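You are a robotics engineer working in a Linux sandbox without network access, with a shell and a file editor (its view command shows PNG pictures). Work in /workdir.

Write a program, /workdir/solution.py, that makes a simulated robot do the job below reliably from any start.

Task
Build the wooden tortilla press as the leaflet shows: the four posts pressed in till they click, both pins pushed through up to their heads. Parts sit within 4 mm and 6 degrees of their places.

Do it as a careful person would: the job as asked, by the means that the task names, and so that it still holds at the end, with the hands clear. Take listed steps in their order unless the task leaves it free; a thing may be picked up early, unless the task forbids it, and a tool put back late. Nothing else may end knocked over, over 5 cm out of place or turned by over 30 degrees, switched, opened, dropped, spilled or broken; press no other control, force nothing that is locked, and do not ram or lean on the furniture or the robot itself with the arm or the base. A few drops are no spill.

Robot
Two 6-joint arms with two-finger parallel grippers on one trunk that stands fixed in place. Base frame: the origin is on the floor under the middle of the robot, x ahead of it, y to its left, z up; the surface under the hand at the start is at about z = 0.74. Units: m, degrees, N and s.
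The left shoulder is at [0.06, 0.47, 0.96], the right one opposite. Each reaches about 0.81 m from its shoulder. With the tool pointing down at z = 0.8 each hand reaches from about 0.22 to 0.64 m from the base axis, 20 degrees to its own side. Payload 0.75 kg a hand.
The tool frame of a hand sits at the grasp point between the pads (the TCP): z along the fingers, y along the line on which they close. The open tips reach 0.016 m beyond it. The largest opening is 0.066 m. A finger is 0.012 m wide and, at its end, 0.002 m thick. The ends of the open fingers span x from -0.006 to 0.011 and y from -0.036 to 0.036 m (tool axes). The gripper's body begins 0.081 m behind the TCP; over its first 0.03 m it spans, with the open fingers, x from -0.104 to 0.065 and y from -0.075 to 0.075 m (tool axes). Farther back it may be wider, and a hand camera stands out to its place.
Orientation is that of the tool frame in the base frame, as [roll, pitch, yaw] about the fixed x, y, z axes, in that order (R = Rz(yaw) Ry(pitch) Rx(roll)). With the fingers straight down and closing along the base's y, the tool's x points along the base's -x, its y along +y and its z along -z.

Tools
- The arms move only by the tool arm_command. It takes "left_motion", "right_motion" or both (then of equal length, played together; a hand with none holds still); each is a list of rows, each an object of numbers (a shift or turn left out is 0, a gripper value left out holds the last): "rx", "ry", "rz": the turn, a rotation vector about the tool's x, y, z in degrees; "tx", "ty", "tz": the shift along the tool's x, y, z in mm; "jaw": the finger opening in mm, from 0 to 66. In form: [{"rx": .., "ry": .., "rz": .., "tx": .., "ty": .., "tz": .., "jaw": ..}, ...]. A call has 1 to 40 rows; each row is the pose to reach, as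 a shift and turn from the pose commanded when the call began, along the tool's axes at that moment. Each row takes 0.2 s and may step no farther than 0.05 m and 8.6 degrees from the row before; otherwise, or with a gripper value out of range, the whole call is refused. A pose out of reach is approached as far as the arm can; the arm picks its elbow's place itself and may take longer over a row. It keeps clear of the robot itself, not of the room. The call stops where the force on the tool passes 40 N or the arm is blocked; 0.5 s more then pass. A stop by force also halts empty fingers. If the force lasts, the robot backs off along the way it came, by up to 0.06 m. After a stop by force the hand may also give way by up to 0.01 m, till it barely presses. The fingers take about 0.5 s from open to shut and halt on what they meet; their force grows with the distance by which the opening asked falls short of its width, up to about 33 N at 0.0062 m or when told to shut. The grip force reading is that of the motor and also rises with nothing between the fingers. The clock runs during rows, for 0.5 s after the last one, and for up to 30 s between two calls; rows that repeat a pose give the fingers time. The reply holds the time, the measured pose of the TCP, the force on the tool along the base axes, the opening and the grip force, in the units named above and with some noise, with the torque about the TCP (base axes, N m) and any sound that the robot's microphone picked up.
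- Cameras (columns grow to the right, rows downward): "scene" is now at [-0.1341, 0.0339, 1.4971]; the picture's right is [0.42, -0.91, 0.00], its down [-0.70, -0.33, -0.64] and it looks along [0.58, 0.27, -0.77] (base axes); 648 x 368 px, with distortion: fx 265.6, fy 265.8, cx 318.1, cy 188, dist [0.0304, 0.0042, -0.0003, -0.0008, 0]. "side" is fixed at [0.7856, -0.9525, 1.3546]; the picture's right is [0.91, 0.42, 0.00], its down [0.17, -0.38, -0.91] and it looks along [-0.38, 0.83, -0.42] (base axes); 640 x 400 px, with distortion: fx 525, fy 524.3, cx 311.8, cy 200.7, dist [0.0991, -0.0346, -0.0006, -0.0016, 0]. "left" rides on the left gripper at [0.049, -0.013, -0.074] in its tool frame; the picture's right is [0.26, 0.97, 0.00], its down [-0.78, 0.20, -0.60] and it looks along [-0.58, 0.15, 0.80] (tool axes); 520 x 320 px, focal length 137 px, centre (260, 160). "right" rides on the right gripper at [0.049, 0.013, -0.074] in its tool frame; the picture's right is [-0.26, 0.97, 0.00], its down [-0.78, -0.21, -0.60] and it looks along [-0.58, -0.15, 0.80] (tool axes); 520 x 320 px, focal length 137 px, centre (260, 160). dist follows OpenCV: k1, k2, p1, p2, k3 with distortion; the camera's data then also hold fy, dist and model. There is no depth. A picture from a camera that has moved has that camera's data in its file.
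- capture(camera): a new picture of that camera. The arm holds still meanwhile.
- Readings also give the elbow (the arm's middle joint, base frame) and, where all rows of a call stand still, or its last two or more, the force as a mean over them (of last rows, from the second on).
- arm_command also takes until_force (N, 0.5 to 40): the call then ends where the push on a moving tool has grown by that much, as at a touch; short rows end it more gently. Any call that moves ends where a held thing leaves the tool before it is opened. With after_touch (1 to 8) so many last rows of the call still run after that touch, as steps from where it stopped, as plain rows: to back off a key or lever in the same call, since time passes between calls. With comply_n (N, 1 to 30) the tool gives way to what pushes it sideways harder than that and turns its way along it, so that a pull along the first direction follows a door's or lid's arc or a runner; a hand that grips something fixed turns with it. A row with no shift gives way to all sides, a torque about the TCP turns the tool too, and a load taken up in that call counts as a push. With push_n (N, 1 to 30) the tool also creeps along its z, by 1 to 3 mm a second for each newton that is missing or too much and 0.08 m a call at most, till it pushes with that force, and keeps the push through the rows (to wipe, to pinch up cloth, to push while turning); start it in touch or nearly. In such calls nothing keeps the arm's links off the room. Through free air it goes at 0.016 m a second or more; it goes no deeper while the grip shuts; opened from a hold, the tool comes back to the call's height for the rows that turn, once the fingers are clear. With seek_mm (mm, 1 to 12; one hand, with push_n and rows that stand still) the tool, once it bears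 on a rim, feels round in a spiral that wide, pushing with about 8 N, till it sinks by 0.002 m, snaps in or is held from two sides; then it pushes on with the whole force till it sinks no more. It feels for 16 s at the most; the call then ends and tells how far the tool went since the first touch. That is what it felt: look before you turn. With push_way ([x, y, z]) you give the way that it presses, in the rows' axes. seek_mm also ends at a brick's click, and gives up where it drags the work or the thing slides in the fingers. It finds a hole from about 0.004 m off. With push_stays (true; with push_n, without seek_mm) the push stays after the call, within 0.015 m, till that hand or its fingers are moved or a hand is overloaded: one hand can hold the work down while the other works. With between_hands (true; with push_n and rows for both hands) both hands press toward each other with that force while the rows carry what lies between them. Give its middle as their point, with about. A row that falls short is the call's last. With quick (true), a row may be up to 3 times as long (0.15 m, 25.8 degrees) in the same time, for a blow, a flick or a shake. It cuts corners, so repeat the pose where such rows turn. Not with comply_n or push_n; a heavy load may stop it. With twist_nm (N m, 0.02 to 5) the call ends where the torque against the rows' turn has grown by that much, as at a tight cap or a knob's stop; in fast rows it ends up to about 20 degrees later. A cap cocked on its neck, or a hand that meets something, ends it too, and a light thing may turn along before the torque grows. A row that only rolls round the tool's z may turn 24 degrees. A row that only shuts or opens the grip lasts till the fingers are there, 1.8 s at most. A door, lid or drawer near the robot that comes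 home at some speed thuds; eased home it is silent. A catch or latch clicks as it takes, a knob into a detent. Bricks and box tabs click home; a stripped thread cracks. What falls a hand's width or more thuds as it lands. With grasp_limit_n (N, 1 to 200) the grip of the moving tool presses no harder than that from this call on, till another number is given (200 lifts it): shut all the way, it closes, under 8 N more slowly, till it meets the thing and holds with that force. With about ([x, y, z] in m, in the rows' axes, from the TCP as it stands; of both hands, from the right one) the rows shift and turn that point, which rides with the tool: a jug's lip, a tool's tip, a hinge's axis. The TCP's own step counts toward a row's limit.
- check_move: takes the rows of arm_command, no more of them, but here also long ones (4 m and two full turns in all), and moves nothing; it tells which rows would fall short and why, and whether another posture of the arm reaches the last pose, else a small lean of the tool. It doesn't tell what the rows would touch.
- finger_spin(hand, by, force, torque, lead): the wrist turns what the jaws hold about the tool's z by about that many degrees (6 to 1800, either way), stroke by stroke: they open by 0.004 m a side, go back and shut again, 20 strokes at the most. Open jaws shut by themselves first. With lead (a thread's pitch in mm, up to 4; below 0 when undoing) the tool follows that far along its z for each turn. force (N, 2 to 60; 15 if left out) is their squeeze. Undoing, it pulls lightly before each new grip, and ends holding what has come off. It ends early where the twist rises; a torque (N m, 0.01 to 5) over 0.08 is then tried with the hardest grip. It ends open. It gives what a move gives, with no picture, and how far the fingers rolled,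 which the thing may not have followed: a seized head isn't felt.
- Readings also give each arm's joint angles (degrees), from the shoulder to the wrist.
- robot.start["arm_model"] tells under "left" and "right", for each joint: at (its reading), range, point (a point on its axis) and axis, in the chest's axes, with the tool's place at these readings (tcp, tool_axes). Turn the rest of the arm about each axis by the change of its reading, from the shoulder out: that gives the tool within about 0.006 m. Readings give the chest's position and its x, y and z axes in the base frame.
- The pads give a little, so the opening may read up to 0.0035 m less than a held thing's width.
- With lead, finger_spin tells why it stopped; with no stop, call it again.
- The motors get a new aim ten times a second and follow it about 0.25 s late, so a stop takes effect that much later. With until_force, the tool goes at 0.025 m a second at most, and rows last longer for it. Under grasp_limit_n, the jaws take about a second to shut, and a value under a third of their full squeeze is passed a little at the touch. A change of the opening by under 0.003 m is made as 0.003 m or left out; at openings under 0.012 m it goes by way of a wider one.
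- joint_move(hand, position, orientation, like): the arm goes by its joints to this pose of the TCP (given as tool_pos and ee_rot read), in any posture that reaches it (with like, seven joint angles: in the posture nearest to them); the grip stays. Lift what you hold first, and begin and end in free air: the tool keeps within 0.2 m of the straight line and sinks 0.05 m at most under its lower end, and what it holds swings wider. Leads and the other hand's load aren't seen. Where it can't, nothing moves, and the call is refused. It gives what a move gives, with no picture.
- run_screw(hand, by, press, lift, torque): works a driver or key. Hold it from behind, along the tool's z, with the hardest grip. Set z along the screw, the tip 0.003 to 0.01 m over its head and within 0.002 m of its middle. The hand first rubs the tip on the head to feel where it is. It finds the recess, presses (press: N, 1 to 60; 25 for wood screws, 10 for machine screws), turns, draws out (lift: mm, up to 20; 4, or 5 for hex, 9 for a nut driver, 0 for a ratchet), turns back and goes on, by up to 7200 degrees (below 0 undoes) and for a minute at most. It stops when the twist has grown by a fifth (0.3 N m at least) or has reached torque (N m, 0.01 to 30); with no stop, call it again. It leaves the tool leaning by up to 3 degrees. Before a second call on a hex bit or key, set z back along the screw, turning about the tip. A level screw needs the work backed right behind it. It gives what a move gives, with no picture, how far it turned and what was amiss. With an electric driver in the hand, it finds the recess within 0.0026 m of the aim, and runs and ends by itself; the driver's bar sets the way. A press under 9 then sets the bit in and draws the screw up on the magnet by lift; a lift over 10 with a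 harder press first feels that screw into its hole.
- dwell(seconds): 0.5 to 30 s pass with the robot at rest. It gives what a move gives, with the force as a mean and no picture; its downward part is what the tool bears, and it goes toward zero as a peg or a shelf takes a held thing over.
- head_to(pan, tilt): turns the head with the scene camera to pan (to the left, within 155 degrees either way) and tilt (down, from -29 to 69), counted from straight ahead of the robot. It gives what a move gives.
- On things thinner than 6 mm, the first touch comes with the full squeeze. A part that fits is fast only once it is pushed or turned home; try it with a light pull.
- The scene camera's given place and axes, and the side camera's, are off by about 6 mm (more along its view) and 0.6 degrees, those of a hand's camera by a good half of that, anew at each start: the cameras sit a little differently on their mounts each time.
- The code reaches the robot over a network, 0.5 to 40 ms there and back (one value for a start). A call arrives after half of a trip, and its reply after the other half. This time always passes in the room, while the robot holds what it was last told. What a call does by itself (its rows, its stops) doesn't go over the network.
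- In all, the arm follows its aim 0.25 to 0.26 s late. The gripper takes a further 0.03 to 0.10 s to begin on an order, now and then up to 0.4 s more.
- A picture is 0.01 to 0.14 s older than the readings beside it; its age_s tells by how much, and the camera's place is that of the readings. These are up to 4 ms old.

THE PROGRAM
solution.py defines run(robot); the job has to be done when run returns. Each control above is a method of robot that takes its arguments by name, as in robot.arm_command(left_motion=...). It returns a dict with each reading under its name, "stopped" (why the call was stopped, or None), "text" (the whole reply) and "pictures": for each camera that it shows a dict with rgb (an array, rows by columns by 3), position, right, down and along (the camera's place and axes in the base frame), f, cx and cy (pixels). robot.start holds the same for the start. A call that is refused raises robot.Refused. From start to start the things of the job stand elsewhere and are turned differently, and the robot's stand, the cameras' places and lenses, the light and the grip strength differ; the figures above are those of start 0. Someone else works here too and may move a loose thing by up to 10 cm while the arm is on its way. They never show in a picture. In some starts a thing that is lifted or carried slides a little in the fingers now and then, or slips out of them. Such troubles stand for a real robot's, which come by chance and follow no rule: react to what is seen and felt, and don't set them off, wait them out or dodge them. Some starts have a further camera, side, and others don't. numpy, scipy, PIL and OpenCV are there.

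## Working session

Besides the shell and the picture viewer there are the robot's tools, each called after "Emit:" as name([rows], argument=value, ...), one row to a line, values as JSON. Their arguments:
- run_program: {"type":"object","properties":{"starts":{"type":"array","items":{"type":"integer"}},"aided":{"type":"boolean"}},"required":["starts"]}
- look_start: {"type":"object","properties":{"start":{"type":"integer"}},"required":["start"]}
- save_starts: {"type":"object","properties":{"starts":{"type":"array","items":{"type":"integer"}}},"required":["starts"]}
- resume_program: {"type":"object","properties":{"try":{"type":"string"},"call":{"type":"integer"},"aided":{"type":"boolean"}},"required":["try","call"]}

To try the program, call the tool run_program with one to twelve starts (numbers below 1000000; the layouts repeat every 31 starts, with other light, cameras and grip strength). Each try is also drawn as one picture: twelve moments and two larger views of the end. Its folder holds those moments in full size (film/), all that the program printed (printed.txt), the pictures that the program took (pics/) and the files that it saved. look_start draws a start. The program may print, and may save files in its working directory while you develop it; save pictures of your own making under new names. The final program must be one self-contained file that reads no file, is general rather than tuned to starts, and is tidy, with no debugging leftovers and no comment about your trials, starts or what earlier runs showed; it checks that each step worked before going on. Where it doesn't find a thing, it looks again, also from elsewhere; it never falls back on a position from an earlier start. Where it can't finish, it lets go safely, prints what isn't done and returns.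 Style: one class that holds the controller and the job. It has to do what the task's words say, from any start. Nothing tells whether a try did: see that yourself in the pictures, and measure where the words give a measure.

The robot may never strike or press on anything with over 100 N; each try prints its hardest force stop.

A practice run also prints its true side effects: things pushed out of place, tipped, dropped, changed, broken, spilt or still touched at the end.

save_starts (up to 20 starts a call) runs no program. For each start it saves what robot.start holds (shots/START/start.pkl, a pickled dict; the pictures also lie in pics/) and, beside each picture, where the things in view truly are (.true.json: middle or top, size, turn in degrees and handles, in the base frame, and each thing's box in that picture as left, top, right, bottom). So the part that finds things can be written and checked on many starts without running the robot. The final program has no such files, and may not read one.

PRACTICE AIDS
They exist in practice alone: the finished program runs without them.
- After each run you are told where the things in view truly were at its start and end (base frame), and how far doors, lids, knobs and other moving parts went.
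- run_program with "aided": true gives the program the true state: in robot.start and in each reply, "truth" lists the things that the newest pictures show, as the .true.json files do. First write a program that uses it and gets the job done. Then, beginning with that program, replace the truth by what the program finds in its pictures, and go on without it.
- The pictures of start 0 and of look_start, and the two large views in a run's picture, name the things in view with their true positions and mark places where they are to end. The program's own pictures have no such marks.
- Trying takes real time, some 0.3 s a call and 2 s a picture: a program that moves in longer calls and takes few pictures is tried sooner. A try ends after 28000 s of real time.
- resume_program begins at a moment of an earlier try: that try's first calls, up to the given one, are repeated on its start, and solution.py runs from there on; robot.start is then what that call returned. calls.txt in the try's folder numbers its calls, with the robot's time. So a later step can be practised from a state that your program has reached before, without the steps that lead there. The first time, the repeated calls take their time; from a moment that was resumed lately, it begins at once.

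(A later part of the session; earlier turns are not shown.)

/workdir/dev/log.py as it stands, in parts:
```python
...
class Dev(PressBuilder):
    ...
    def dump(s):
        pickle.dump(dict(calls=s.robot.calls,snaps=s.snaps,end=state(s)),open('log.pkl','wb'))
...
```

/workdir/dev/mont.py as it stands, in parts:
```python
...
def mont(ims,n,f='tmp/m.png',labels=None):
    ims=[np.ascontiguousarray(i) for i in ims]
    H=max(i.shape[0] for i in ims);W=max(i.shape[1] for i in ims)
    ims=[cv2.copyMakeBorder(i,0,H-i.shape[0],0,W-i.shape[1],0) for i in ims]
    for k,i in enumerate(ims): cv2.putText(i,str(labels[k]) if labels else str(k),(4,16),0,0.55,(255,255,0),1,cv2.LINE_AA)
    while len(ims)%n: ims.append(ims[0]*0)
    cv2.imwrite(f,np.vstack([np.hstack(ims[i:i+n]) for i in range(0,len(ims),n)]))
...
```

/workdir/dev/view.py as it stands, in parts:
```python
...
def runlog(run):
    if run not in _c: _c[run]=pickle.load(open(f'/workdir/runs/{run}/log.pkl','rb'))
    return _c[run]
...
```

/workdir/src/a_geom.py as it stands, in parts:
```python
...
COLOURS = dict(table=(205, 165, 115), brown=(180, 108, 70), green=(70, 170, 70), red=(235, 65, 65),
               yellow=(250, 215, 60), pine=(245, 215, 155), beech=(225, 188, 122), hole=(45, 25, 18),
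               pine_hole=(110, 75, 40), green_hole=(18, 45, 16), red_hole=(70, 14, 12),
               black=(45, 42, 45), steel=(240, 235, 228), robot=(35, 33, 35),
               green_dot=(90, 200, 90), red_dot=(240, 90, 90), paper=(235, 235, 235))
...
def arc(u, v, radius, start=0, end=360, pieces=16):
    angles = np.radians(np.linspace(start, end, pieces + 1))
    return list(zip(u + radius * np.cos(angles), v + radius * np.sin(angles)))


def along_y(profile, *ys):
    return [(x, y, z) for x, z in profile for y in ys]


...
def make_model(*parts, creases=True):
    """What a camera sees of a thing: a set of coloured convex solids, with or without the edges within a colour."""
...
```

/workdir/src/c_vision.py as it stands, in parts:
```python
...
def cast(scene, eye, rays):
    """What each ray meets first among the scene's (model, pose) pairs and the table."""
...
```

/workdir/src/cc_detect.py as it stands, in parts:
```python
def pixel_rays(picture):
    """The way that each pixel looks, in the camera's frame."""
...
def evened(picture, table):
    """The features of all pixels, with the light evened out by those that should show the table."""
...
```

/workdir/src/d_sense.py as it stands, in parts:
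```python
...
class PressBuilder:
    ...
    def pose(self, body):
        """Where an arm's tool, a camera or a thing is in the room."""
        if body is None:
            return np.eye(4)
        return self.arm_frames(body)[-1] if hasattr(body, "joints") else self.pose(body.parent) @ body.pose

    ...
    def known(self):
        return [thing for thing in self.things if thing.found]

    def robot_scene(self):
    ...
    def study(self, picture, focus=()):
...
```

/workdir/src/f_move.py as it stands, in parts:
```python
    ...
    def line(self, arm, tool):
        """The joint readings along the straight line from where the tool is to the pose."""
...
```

```bash
cd /workdir && cat dev/e5.py dev/log.py dev/truth.py dev/det1.py dev/load.py dev/view.py dev/mont.py dev/e3.py mk py
```

```text
trace(PressBuilder,'drag')
def _glide(s,arm,tool,pace=.5,**o):
    r=PressBuilder.glide(s,arm,tool,pace,**o)
    if o.get('push') is not None: s.say('   glide push',o['push'],'miss',(s.pose(arm)-tool)[:3,3]*1e3,'F',arm.force)
    return r
Dev.glide=_glide
def mid(b,t): return apply(b.pose(t),t.shape.model.middle[None])[0]
def tru(b,p):
    ts=[t for t in b.robot.truth if NAMES.get(t['name'])==p.kind];t=min(ts,key=lambda t:norm(mid(b,p)-t['centre'])) if ts else None
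    return t
def run(robot):
    b=Dev(robot);st=robot.start
    try:
        init_truth(b,st['truth'],st['pictures'])
        for side,arm in b.arms.items():
            b.calibrate_mount(dict(st['pictures'][side],camera=b.cameras[side]),arm);b.swing(arm,PARKED[side])
        b.note(b.robot.head_to(pan=14,tilt=50));b.look('scene')
        for t in b.robot.truth:
            if t['name'] in NAMES and not any(x.kind==NAMES[t['name']] and x.found for x in b.things): init_truth(b,[t],{})
        for side,arm in b.arms.items():
            s=1 if side=='left' else -1
            for p,roll in(((.38,.25*s+.1*(s<0),.75),0),((.5,.1*s,.75),60*s),((.45,.45*s+.25*(s<0),.75),-60*s)):
                b.inspect(arm,np.array(p),.18,roll);b.look(side)
            b.park(arm)
        n=0
        for step in STEPS:
            for k in range(3):
                ps=[p for p in b.things if p.kind==step.kind and not p.done and p.found]
                if step.kind in('plate','pin','lever'): p=ps[0];break
                on=b.onward(step,ps[0]);pl,p=min([(b.plan_pick(p,on),p) for p in ps],key=lambda x:x[0].cost);c=min(pl.cost,30);d=None
                for q in ps:
                    e=b.plan_drag(q,on,d.cost if d else c)
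                    if e: d,dq=e,q
                if not d: break
                a=d.hold.arm;b.stand_by(b.other(a));b.inspect(a,mid(b,dq),.08);b.look(a.side,dq);t0=tru(b,dq)
                b.say('DRAG',dq.kind,a.side,'by',d.first*1e3,'open',d.hold.opening,'zrow',d.hold.tool[2,:3],'true',t0 and (t0['centre'],t0['yaw'],t0['tilt']))
                try: b.drag(dq,d)
                except Setback as e: b.say('SETBACK',e);b.glide(a,shift(0,0,.04)@b.pose(a))
                b.set_jaw(a,.066);b.inspect(a,mid(b,dq),.08);ok=b.look(a.side,dq);t1=tru(b,dq)
                if t0 and t1: b.say('RESULT',dq.kind,'asked',d.first[:2]*1e3,'got',(np.array(t1['centre'])-t0['centre'])*1e3,'yaw',t1['yaw']-t0['yaw'],'tilt',t1['tilt'],'seen',ok,'err',truth_error(b,dq,b.robot.truth))
                b.dump();n+=1
                if not ok: break
            p.done=True
        for a in b.arms.values(): b.park(a)
        b.look('scene')
        for p in b.things:
            if p.found and p.kind in('block','pin','lever','plate'):
                a=min(b.arms.values(),key=lambda a:norm(mid(b,p)-SHOULDERS[a.side]));b.stand_by(b.other(a));b.inspect(a,mid(b,p),.08 if p.kind in('pin','block') else .14);b.look(a.side,p)
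    except Exception: b.say(traceback.format_exc())
    b.dump()

import pickle,time,traceback,copy
np.set_printoptions(suppress=True,precision=1,linewidth=220)
class Logged:
    def __init__(s,robot):
        s.r=robot;s.start=robot.start;s.Refused=robot.Refused;s.n=0;s.t=robot.start.get('time',0);s.f=open('log.txt','w');s.calls=[];s.truth=[];s.last=robot.start
    def say(s,*a): print('%3d %5.0f'%(s.n,s.t),*a,file=s.f,flush=True)
    def __getattr__(s,name):
        def call(**kw):
            r=getattr(s.r,name)(**kw);s.n+=1;s.t=r.get('time',s.t)
            s.truth=r.get('truth') or s.truth
            if name!='capture': s.last=r
            s.calls.append((s.n,name,kw,{k:v for k,v in r.items() if k!='pictures'}))
            snd=[l for l in r['text'].split('\n') if any(w in l.lower() for w in('sound','heard','click','thud','note','seek','felt'))]
            if r.get('stopped') or snd: s.say('   !!',name,r.get('stopped'),snd)
            return r
        return call
def trace(cls,*names):
    for n in names:
        def wrap(f,n=n):
            def g(self,*a,**k):
                self.robot.say(n,*[getattr(x,'side',None) or getattr(x,'name',None) or getattr(x,'kind',None) or '' for x in a])
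                try: return f(self,*a,**k)
                except Setback as e: self.robot.say('   SETBACK in',n,':',e);raise
            return g
        setattr(cls,n,wrap(getattr(cls,n)))
def state(b):
    return dict(cov=b.covariance.astype(np.float32),arms={k:dict(errors=a.errors.copy(),joints=a.joints.copy(),basis=a.basis.copy(),opening=a.opening,aim=a.aim,lag=a.lag.copy(),play=a.play.copy(),way=a.way.copy(),width=getattr(a,'width',0),held=[i for i,t in enumerate(b.things) if t is a.held]) for k,a in b.arms.items()},
      cams={k:(c.pose.copy(),c.states,c.parent.pose.copy() if k not in b.arms else None) for k,c in b.cameras.items()},
      things=[dict({k:copy.copy(v) for k,v in vars(t).items() if k not in('shape','parent','alts')},parent=getattr(t.parent,'side',None) or getattr(t.parent,'kind',None)) for t in b.things])
def restore(b,S):
    b.covariance=S['cov'].astype(float);b.things=[Record(**t,shape=SHAPES[t['kind']]) for t in copy.deepcopy(S['things'])]
    b.base=([t for t in b.things if t.kind=='base']+[None])[0]
    for t in b.things: t.parent=b.arms.get(t.parent) or ([x for x in b.things if x.kind==t.parent]+[None])[0]
    for k,a in S['arms'].items():
        vars(b.arms[k]).update(copy.deepcopy(a));b.arms[k].held=b.things[a['held'][0]] if a['held'] else None
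    for k,(p,st,pp) in S['cams'].items():
        if k=='side': continue
        b.cameras[k].pose=p.copy();b.cameras[k].states=st
        if pp is not None: b.cameras[k].parent.pose=pp
    b.bodies=list(b.cameras.values())+b.things
class Dev(PressBuilder):
    def __init__(s,robot):
        s.snaps={};s.dets={};PressBuilder.__init__(s,Logged(robot));s.say=s.robot.say;s.res=[]
    def study(s,picture,focus=()):
        s.snaps[s.robot.n]=(state(s),[i for i,t in enumerate(s.things) if any(t is f for f in focus)],[k for k,c in s.cameras.items() if c is picture['camera']][0])
        s.res=[];r=PressBuilder.study(s,picture,focus);s.say('  look',s.snaps[s.robot.n][2],' '.join(s.res));return r
    def sight(s,picture,thing,in_focus,guess=None):
        r=PressBuilder.sight(s,picture,thing,in_focus,guess)
        if in_focus or (r and r.count>40 and not thing.seen): s.res.append('%s%s:%s'%('*' if in_focus else '',thing.kind.replace(' ','_'),'%.2f/%d'%(r.share,r.count)+('(%.1fmm %.1fd)'%(norm(r.twist[:3])*1e3,np.degrees(norm(r.twist[3:]))) if in_focus else '') if r else 'none'))
        return r
    def settle(s,arm,tool,tolerance=1.0*MM,point=TIP,tries=4):
        n=s.robot.n;r=PressBuilder.settle(s,arm,tool,tolerance,point,tries);m=inverse(tool)@s.pose(arm)
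        s.say('  settle',s.robot.n-n,'calls miss',(apply(m,point[None])-point)[0]*1e3,np.degrees(to_twist(m)[3:]));return r
    def close_on(s,arm,part,hold):
        s.say('  close: miss',to_twist(inverse(hold.grip)@s.relative(arm,part)[0])*[1e3,1e3,1e3,57,57,57],'grip at',hold.grip[:3,3]*1e3,'z',hold.grip[:3,2].round(1),'w',hold.width)
        PressBuilder.close_on(s,arm,part,hold);s.say('  closed',arm.opening*1e3,s.robot.last[arm.side+'_grip_force'])
    def off(s,arm,part,goal,tag=''):
        m=inverse(goal)@s.pose(part);L=part.shape.lead[None]
        s.say('  ',tag,'lead off',goal[:3,:3].T@s.pose(s.base)[:3,:3]@np.zeros(3)+(apply(m,L)-L)[0]*1e3,'rot',np.degrees(to_twist(m)[3:]),'F',arm.force,'aim-read',arm.aim-arm.joints-arm.lag,'w %.1f'%(arm.opening*1e3))
    def dump(s):
        pickle.dump(dict(calls=s.robot.calls,snaps=s.snaps,end=state(s)),open('log.pkl','wb'))
def resumed(robot):
    """a Dev at the capture call named in tmp/resume.txt, or None"""
    if 'arm_model' in robot.start and robot.start.get('time',1)==0: return None
    run,n=open('/workdir/tmp/resume.txt').read().split();n=int(n);L=pickle.load(open(f'/workdir/runs/{run}/log.pkl','rb'));S,foc,cam=L['snaps'][n]
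    st=pickle.load(open('/workdir/shots/%d/start.pkl'%(int(run.split('start')[1].split('_')[0])%31),'rb'));st['pictures']={k:0 for k in S['cams']}
    real=robot.start;b=Dev(Record(start=st,Refused=robot.Refused));b.robot.r=robot;restore(b,S);b.robot.n=n
    b.robot.calls=[c for c in L['calls'] if c[0]<=n];b.robot.last=[c[3] for c in b.robot.calls if c[1]!='capture'][-1];b.robot.truth=real.get('truth',[])
    for a in b.arms.values(): a.force=np.zeros(3)
    b.say('resumed',run,n,list(real));return b

NAMES={'press base':'base','top plate':'plate','pressure block':'block','press lever':'lever','steel pin':'pin','short post':'short post','tall post':'tall post','slotted board':'board','pin rest':'rest','leaflet':'leaflet'}
def truth_poses(t):
    k=NAMES[t['name']];m=SHAPES[k].model;out=[]
    tl=t['tilt'] if k!='pin' else 0
    for ax,sg in (((X,1),(X,-1),(Y,1),(Y,-1)) if tl>3 else ((X,0),)):
        R=turn(Z,t['yaw'])@turn(ax,sg*tl)
        mid=m.middle if k!='leaflet' else np.array([0,0,.133])
        out.append(shift(np.array(t['centre'])-R[:3,:3]@mid)@R)
    return k,out
def level_cov(pose,mid,mm,deg):
    A=adjoint(inverse(pose)@shift(apply(pose,mid[None])[0]));return A@spread(mm,deg)@A.T
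def init_truth(b,truth,pics):
    uniq={}
    for t in truth: uniq[(t['name'],tuple(t['centre']))]=t
    for t in uniq.values():
        if t['name'] not in NAMES: continue
        k,P=truth_poses(t)
        if k!='block' or t['tilt']==90: P=[p for p in P if abs(apply(p,SHAPES[k].model.corners)[:,2].min()-t['foot_top_z'][0])<.004] or P
        th=[x for x in b.things if x.kind==k and not x.found][0];th.found=True;th.alts=P;th.done=False
        b.put(th,None,P[0],level_cov(P[0],SHAPES[k].model.middle,(2,2,.4),(.3,.3,1.5) if k in('base','board','plate','leaflet') else (1.5,1.5,2)))
    for n,p in pics.items():
        if n!='scene': continue
        p=dict(p,camera=b.cameras[n]);p['camera'].parent.pose=stated_pose(p)
        for th in b.known():
            if len(th.alts)>1:
                sc=[]
                for a in th.alts:
                    th.pose=a;r=fit(p,b.pose(p['camera']),b.scene(th),0,b.doubt(th,p['camera']));sc.append(r.share*min(r.count,30) if r else 0)
                th.sc=getattr(th,'sc',0)+np.array(sc);th.pose=th.alts[int(np.argmax(th.sc))]
                b.put(th,None,th.pose,level_cov(th.pose,th.shape.model.middle,(2,2,.4),(1.5,1.5,2)))
def truth_error(b,th,truth,pose=None):
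    """(mm, deg) from the nearest true thing of its kind, symmetry allowed"""
    P=b.pose(th) if pose is None else pose;best=(999,999);mid=th.shape.model.middle[None] if th.kind!='leaflet' else np.array([[0,0,.133]])
    for t in truth:
        if NAMES.get(t['name'])!=th.kind: continue
        d=norm(apply(P,mid)[0]-t['centre'])*1e3
        a=min(np.degrees(norm(to_twist(inverse(Q@S)@P)[3:])) for Q in truth_poses(t)[1] for S in (th.shape.symmetries if th.kind!='rest' else turn(Z,np.array([0,180]))))
        if d+a<sum(best): best=(d,a)
    return best
import sys
from dev.view import *
def pose_err(th,P,Q):
    mid=th.shape.model.middle[None];S=th.shape.symmetries if th.kind not in('rest',) else turn(Z,np.array([0,180]))
    return norm(apply(P,mid)-apply(Q,mid))*1e3,min(np.degrees(norm(to_twist(inverse(Q@s)@P)[3:])) for s in S)
def one(run,verbose=()):
    n=min(runlog(run)['snaps']);ref,p,_=at(run,n);ref.study(p);ref.study(p);R=[(t.kind,ref.relative(t,ref.cameras['scene'])[0]) for t in ref.known()]
    b,p,_=at(run,n);b.put(b.cameras['scene'],b.cameras['scene'].parent,np.eye(4),spread((6,6,11),.6));o=run[9:];t0=time.time()
    for t in b.things: t.found=False;b.put(t,None,np.eye(4),spread(1,1))
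    def err(th,P): return min([pose_err(th,inverse(b.pose(b.cameras['scene']))@P,Q) for k,Q in R if k==th.kind] or [(999,999)],key=sum)
    for th in b.things:
        ok=b.detect(p,th);e=err(th,b.pose(th))
        if not ok or e[0]>25 or e[1]>12 or th.kind in verbose:
            o+=' %s:'%th.kind+('-' if not ok else '(%.0f,%.0f)'%e)
            if th.kind in verbose: o+='\n'+''.join('      err %3.0f %3.0f col %5.0f share %.2f/%d %s\n'%(*err(th,x.pose),x.colour,x.result.share,x.result.count,'sunk'*int(x.sunk)) for x in b.options)
    print(o,'%.0fs'%(time.time()-t0),flush=True);return b,p
if __name__=='__main__':
    ims=[]
    for s in sys.argv[1:]:
        b,p=one(s if '_' in s else '016_start'+s,os.environ.get('V','').split(','));ims.append(overlay(b,p,None,3,(330,170)))
    if os.environ.get('M'): mont(ims,2,labels=sys.argv[1:])
import glob,pickle,json,time
exec(''.join(open(f).read() for f in sorted(glob.glob('/workdir/src/*.py')))+open('/workdir/dev/truth.py').read())
np.set_printoptions(suppress=True,precision=2,linewidth=200)
def shot(s):
    st=pickle.load(open(f'/workdir/shots/{s}/start.pkl','rb'))
    tr=[x for f in glob.glob(f'/workdir/shots/{s}/pics/*.true.json') for x in json.load(open(f))['things']]
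    b=PressBuilder(Record(start=st));init_truth(b,tr,st['pictures']);return b,st,tr
import sys,os
from dev.load import *
from PIL import Image
exec(open('/workdir/dev/log.py').read().split('class Logged')[0]+'def state'+open('/workdir/dev/log.py').read().split('def state')[1].split('class Dev')[0])
from dev.mont import mont
_c={}
def runlog(run):
    if run not in _c: _c[run]=pickle.load(open(f'/workdir/runs/{run}/log.pkl','rb'))
    return _c[run]
def loadpic(run,n,cam):
    caps=[c[0] for c in runlog(run)['calls'] if c[1]=='capture' and c[2]['camera']==cam];fs=sorted(glob.glob(f'/workdir/runs/{run}/pics/*_{cam}.png'),key=lambda f:int(os.path.basename(f).split('_')[0]))
    f=fs[len(fs)-len(caps):][caps.index(n)][:-4] if n else fs[0][:-4];j=json.load(open(f+'.json'));p=dict(j);p['rgb']=np.array(Image.open(f+'.png').convert('RGB'));return p
def at(run,n):
    L=runlog(run);S,foc,cam=L['snaps'][n];s=int(run.split('start')[1])%31
    st=pickle.load(open(f'/workdir/shots/{s}/start.pkl','rb'));st['pictures']={k:0 for k in S['cams']}
    b=PressBuilder(Record(start=st));restore(b,S);p=loadpic(run,n,cam);p['camera']=b.cameras[cam];return b,p,[b.things[i] for i in foc]
def overlay(b,p,things=None,f=3,crop=None,pad=25):
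    im=cv2.resize(p['rgb'][...,::-1],None,fx=f,fy=f,interpolation=cv2.INTER_CUBIC);px=[]
    for t in things or b.known():
        e=outline(p,b.pose(p['camera']),b.scene(t),0)
        if len(e.pixels)<2: continue
        d,s=match(p,e,1.5);px+=list(e.pixels)
        for u,dd,ss in zip(e.pixels,d,s):
            col=(255,0,0) if ss<.035 else (0,255,0) if abs(dd)<.8 else (255,0,255)
            cv2.circle(im,tuple(np.round(((u+.5)*f-.5)*8).astype(int)),8,col,-1,cv2.LINE_AA,3)
    if crop:
        m=(np.min(px,0)+np.max(px,0))/2 if px else np.array([260,100]);x0=int(np.clip(m[0]-crop[0]/2,0,im.shape[1]/f-crop[0])*f);y0=int(np.clip(m[1]-crop[1]/2,0,im.shape[0]/f-crop[1])*f)
        im=im[y0:y0+crop[1]*f,x0:x0+crop[0]*f]
    return im
if __name__=='__main__':
    # run:n[:kind] ...
    ims=[];f=int(os.environ.get('F',3));W=os.environ.get('W','170,130');crop=tuple(map(int,W.split(','))) if W!='0' else None
    for a in sys.argv[1:]:
        run,n,*k=a.split(':');b,p,foc=at(run,int(n));b.study(p,foc)
        th=[t for t in b.known() if t.kind.replace(' ','_') in k] if k and k!=['all'] else None if k else foc
        if k and len(k)==2 and k[1].isdigit(): th=[th[int(k[1])]]
        ims.append(overlay(b,p,th,f,crop))
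    mont(ims,int(os.environ.get('N',3)),labels=sys.argv[1:])
import cv2,numpy as np
def mont(ims,n,f='tmp/m.png',labels=None):
    ims=[np.ascontiguousarray(i) for i in ims]
    H=max(i.shape[0] for i in ims);W=max(i.shape[1] for i in ims)
    ims=[cv2.copyMakeBorder(i,0,H-i.shape[0],0,W-i.shape[1],0) for i in ims]
    for k,i in enumerate(ims): cv2.putText(i,str(labels[k]) if labels else str(k),(4,16),0,0.55,(255,255,0),1,cv2.LINE_AA)
    while len(ims)%n: ims.append(ims[0]*0)
    cv2.imwrite(f,np.vstack([np.hstack(ims[i:i+n]) for i in range(0,len(ims),n)]))
def scatter(x,y,c=None,w=330,h=300,xl=None,yl=None,grid=(1,.25)):
    x,y=np.array(x),np.array(y);xl=xl or (x.min()-.1,x.max()+.1);yl=yl or (np.percentile(y,1)-.1,np.percentile(y,99)+.1);im=np.zeros((h,w,3),np.uint8)
    X=lambda v:int((v-xl[0])/(xl[1]-xl[0])*w);Y=lambda v:int(h-(v-yl[0])/(yl[1]-yl[0])*h)
    for g in range(-60,61):
        col=(130,)*3 if g==0 else (55,)*3;cv2.line(im,(X(g*grid[0]),0),(X(g*grid[0]),h),col);cv2.line(im,(0,Y(g*grid[1])),(w,Y(g*grid[1])),col)
    c=np.zeros(len(x)) if c is None else np.array(c,float);c=(c-c.min())/(np.ptp(c)+1e-9);cm=cv2.applyColorMap((40+c*200).astype(np.uint8)[:,None],cv2.COLORMAP_JET)[:,0]
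    for a,b,k in zip(x,y,cm): cv2.circle(im,(X(a),Y(b)),2,k.tolist(),-1)
    return im

trace(PressBuilder,'pick','hand_over','approach','stand_by','enter','drive','push_pin_home','let_go','fit_part')
def _adv(s,job,back,force=0.0,aside=np.zeros(3),straight=True):
    r=PressBuilder.advance(s,job,back,force,aside,straight);a=job.arm
    s.say('  adv to %.0f F%.0f: off'%(back*1e3,force),s.offset(job.step,job.part)*1e3,'rot',np.degrees(to_twist(inverse(job.step.place@job.like)@s.relative(job.part,s.host(job.step))[0])[3:]),'F',s.pose(s.base)[:3,:3].T@a.force,'w %.1f'%(a.opening*1e3));return r
Dev.advance=_adv
_sight=Dev.sight
def _s(s,picture,thing,in_focus,guess=None):
    if thing.kind=='pin' and thing.parent is picture['camera'].parent:
        thing.seen=True;T={NAMES.get(t['name'],''):t for t in sorted(s.robot.truth,key=lambda t:-norm(np.array(t['centre'])-s.pose(thing)[:3,3]))}
        if 'base' in T and 'pin' in T:
            B=truth_poses(T['base'])[1][0];s.say('   true pin',apply(inverse(B),np.array([T['pin']['centre']]))*1e3,T['pin']['yaw']-T['base']['yaw'],T['pin']['tilt'],T['pin']['foot_top_z'],'est',apply(s.relative(thing,s.base)[0],np.array([[0,.031,0]]))*1e3,'base',T['base']['centre'],T['base']['yaw'])
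        return None
    return _sight(s,picture,thing,in_focus,guess)
Dev.sight=_s
def boot(b):
    st=b.robot.start
    init_truth(b,st['truth'],st['pictures'])
    for side,arm in b.arms.items():
        b.calibrate_mount(dict(st['pictures'][side],camera=b.cameras[side]),arm)
        b.swing(arm,np.array([-10 if side=='left' else 10,-5,85,0,90,0.]))
    b.look('scene')
    for side,arm in b.arms.items():
        s=1 if side=='left' else -1
        for p,roll in(((.38,.25*s+.1*(s<0),.75),0),((.5,.1*s,.75),60*s),((.45,.45*s+.25*(s<0),.75),-60*s)):
            b.inspect(arm,np.array(p),.18,roll);b.look(side)
        b.say('cal',arm.errors[:12],arm.errors[18:]*1e3)
        b.stand_by(arm)
def retruth(b,part):
    for a in b.arms.values():
        if a.held and a.opening<a.width-.005: a.held.parent=None;a.held=None;b.say('LOST')
        try: b.glide(a,shift(0,0,.05)@b.pose(a))
        except Setback: pass
    if part.parent is not None: return
    for a in b.arms.values():
        if not a.held: b.park(a)
    pic=b.photograph('scene');b.study(pic);c=lambda t:apply(b.pose(t),t.shape.model.middle[None])[0]
    ts=[t for t in b.robot.truth if NAMES.get(t['name'])==part.kind and all(norm(c(o)-t['centre'])>.01 for o in b.things if o is not part)]
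    if ts:
        def sc(P):
            b.put(part,None,P,spread(2,2));r=fit(pic,b.pose(pic['camera']),b.scene(part),0,b.doubt(part,pic['camera']),4);return r.share*min(r.count,30) if r else 0
        Ps=truth_poses(ts[0])[1];Ps=[p for p in Ps if abs(apply(p,part.shape.model.corners)[:,2].min()-ts[0]['foot_top_z'][0])<.004] or Ps
        part.flip=getattr(part,'flip',-1)+1
        b.put(part,None,sorted(Ps,key=lambda P:-sc(P))[part.flip%len(Ps)],spread(2,2))
def report(b):
    b.look('scene')
    B=[t for t in b.robot.truth if t['name']=='press base']
    if not B: return
    B=truth_poses(B[0])[1][0]
    b.say('TRUE base',B[:2,3]*1e3,np.degrees(np.arctan2(B[1,0],B[0,0])).round(),[(NAMES[t['name']],(apply(inverse(B),np.array([t['centre']]))[0]*1e3).round().tolist(),t['tilt']) for t in b.robot.truth if t['name'] in NAMES and norm(np.array(t['centre'])-B[:3,3])<.16 and t['foot_top_z'][1]>.775])
def run(robot):
    b=resumed(robot)
    try:
        if not b: b=Dev(robot);boot(b)
        for step in STEPS[sum(t.done for t in b.things):]:
            for attempt in range(1):
                pl,part=min([(b.plan(step,p),p) for p in b.things if p.kind==step.kind and not p.done],key=lambda x:(x[1].parent is None,x[0][0] if x[0] else 99))
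                try: b.fit_part(step,part);break
                except Setback as e: b.say('SETBACK',e);retruth(b,part)
            else: break
            b.say('DONE',step.name,b.offset(step,part)*1e3);report(b);b.dump()
    except Exception: b.say(traceback.format_exc())
    b.dump()
#!/bin/bash
# ./mk [dev files...] : builds solution.py
cd /workdir; cat $(ls src/*.py | LC_ALL=C sort) "$@" > solution.py
#!/bin/bash
OMP_NUM_THREADS=1 OPENBLAS_NUM_THREADS=1 PYTHONPATH=$PYTHONPATH:/workdir exec python3 "$@"
```

View /workdir/tmp/m.png

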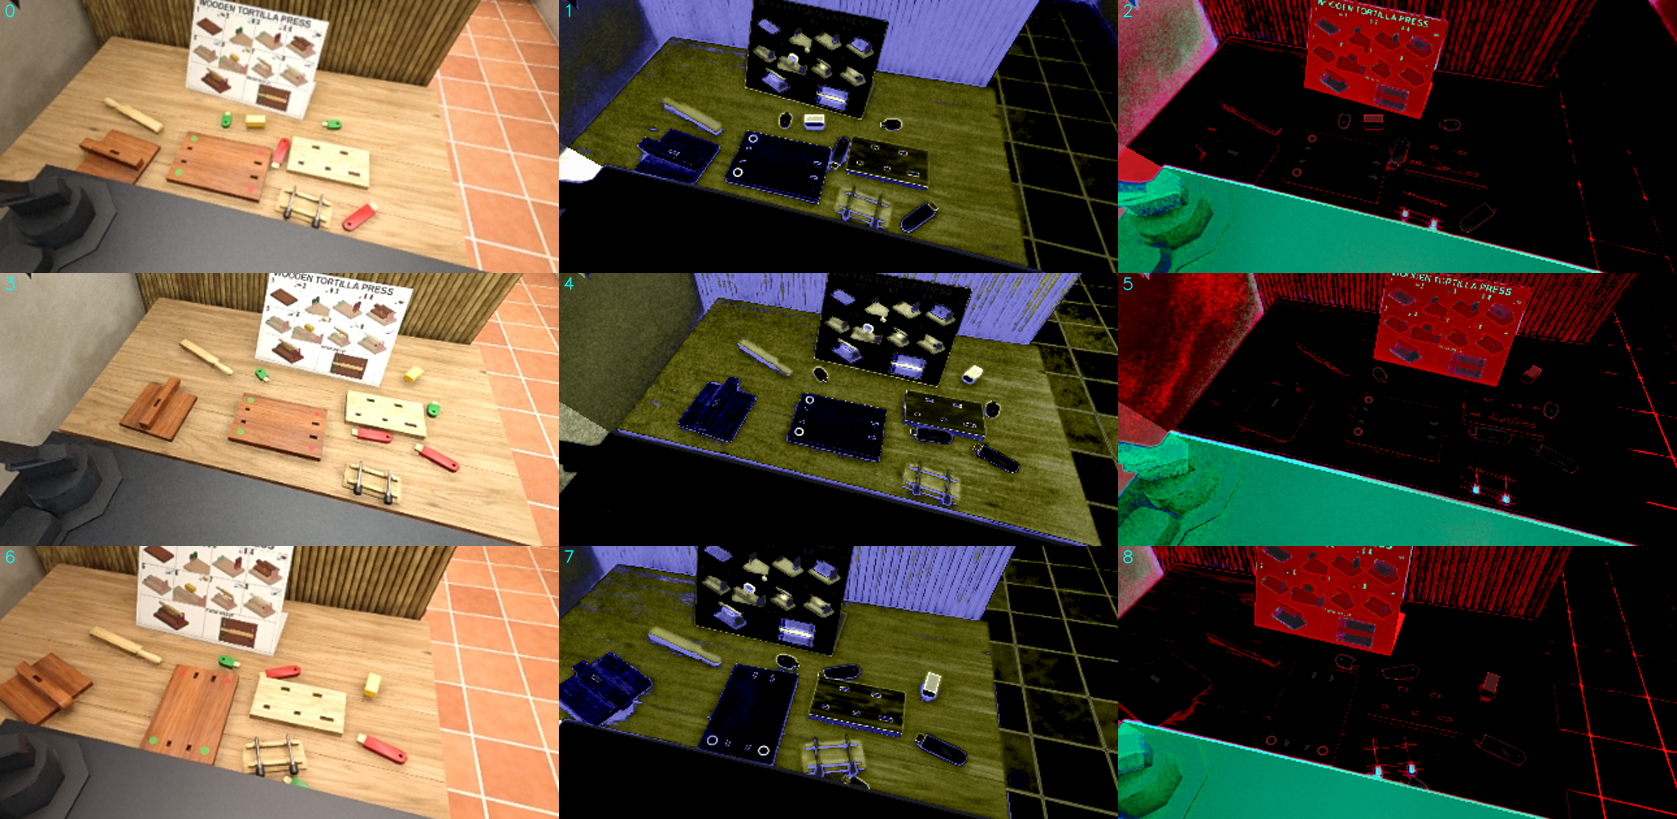

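```bash
cd /workdir && cat > tmp/v1.py <<'E'
from dev.view import *
ims=[];lab=[]
for s in (2,4,24,20):
    run='016_start%d'%s;L=runlog(run)
    for n,(S,foc,cam) in L['snaps'].items():
        ks=[S['things'][i]['kind'] for i in foc]
        if cam!='scene' and ks and ks[0] in('pin','lever','block') and not any(l.startswith('%d %s'%(s,ks[0])) for l in lab):
            b,p,f=at(run,n);ims.append(p['rgb'][...,::-1]);lab.append('%d %s %d'%(s,ks[0],n))
mont(ims,3,labels=lab)
E
./py tmp/v1.py
```

```text
(no output)
```

View /workdir/tmp/m.png

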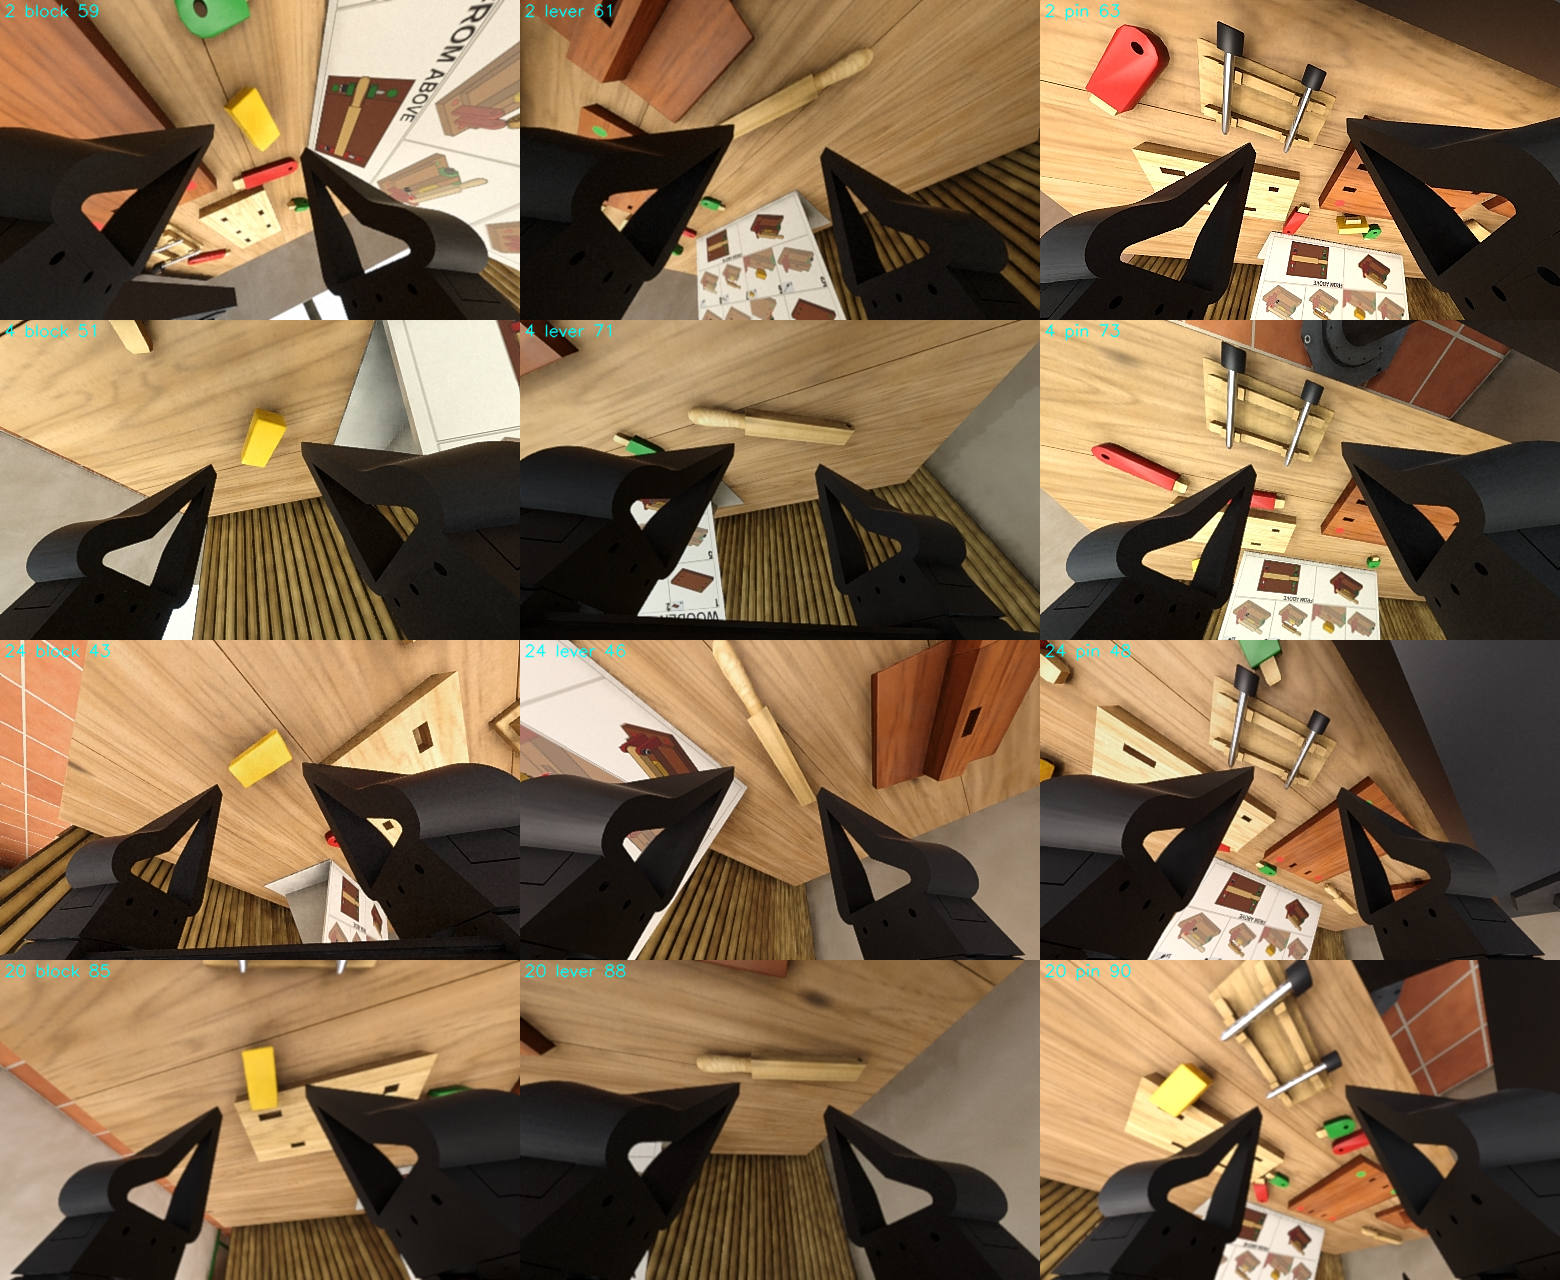

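```bash
cd /workdir && cat > tmp/collect.py <<'E'
from dev.view import *
out=[]
names={v:k for k,v in COLOURS.items()}
fullpin=make_model((along_y(arc(0,0,9.2),-15.7,0),'black'),(along_y(arc(0,0,3.9),-1,70),'steel'))
for s in (2,4,5,6,10,15,17,20,21,24,25,27):
    run='016_start%d'%s;L=runlog(run);seen=set()
    for n,(S,foc,cam) in L['snaps'].items():
        ks=[S['things'][i]['kind'] for i in foc];k='scene' if cam=='scene' else ks[0] if ks else None
        if k is None or k in seen or k in('plate','short post'): continue
        seen.add(k);b,p,f=at(run,n);b.study(p,f)
        if cam=='scene': b.study(p)
        th=b.known();sc=[(fullpin if t.kind=='pin' else t.shape.model,b.pose(t)) for t in th]+b.robot_scene();C=b.pose(p['camera'])
        rays=pixel_rays(p)@C[:3,:3].T;hit=cast(sc,C[:3,3],rays);x,y,_=(C[:3,3]+rays*hit.depth[:,None]).T
        table=(hit.thing<0)&(x>.2)&(x<.8)&(y>-.33)&(y<.75);F=evened(p,table)
        code=(hit.colour@[2**17,2**9,2]+(hit.normal[:,2]>.3)).astype(int);ok=np.array([t.seen or t.kind in('pin','rest') for t in th]+[False]*99)[hit.thing]|table
        ok&=hit.depth<(9 if cam=='scene' else .35)
        for c,first in zip(*np.unique(code,return_index=True)):
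            m=((code==c)&ok).reshape(p['rgb'].shape[:2]).astype(np.uint8);nm=names[tuple(int(v) for v in hit.colour[first])]
            if cam!='scene' or nm in('table','brown'): m=cv2.erode(m,np.ones((3,3)))
            i=np.flatnonzero(m.ravel())
            if len(i): out.append((s,cam=='scene',nm,c%2,F[np.random.choice(i,min(len(i),400),replace=False)]))
pickle.dump(out,open('tmp/cols.pkl','wb'))
E
time ./py tmp/collect.py; cat > tmp/plot.py <<'E'
from dev.view import *
D=pickle.load(open('tmp/cols.pkl','rb'));ims=[];lab=[]
cl={('table',1):(0,0,255),('beech',1):(0,255,0),('beech',0):(255,160,0),('pine',1):(255,255,255),('steel',1):(255,0,255),('yellow',1):(0,255,255),('yellow',0):(0,140,140),('brown',1):(40,70,130)}
for sc in (True,False):
  for (i,j,xl,yl) in ((0,1,(1.3,2.05),(-.1,.7)),(0,2,(1.3,2.05),(-.1,1.1)),(1,2,(-.1,.7),(-.1,1.1))):
    im=np.zeros((480,540,3),np.uint8);P=[]
    for s,c,nm,up,F in D:
        if c==sc and (nm,up) in cl: P+=[(f[i],f[j],cl[nm,up]) for f in F[:150 if sc else 60]]
    np.random.shuffle(P)
    for g in np.arange(-1,21)*.1:
        u=int((g-xl[0])/(xl[1]-xl[0])*540);v=int(480-(g-yl[0])/(yl[1]-yl[0])*480);cv2.line(im,(u,0),(u,480),(50,50,50));cv2.line(im,(0,v),(540,v),(50,50,50))
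    for a,b,c in P: cv2.circle(im,(int((a-xl[0])/(xl[1]-xl[0])*540),int(480-(b-yl[0])/(yl[1]-yl[0])*480)),1,c,-1)
    ims.append(im);lab.append('%s f%d vs f%d'%('scene' if sc else 'hand',j,i))
mont(ims,3,labels=lab)
E
./py tmp/plot.py
```

```text
real	0m35.871s
user	0m30.666s
sys	0m5.145s
```

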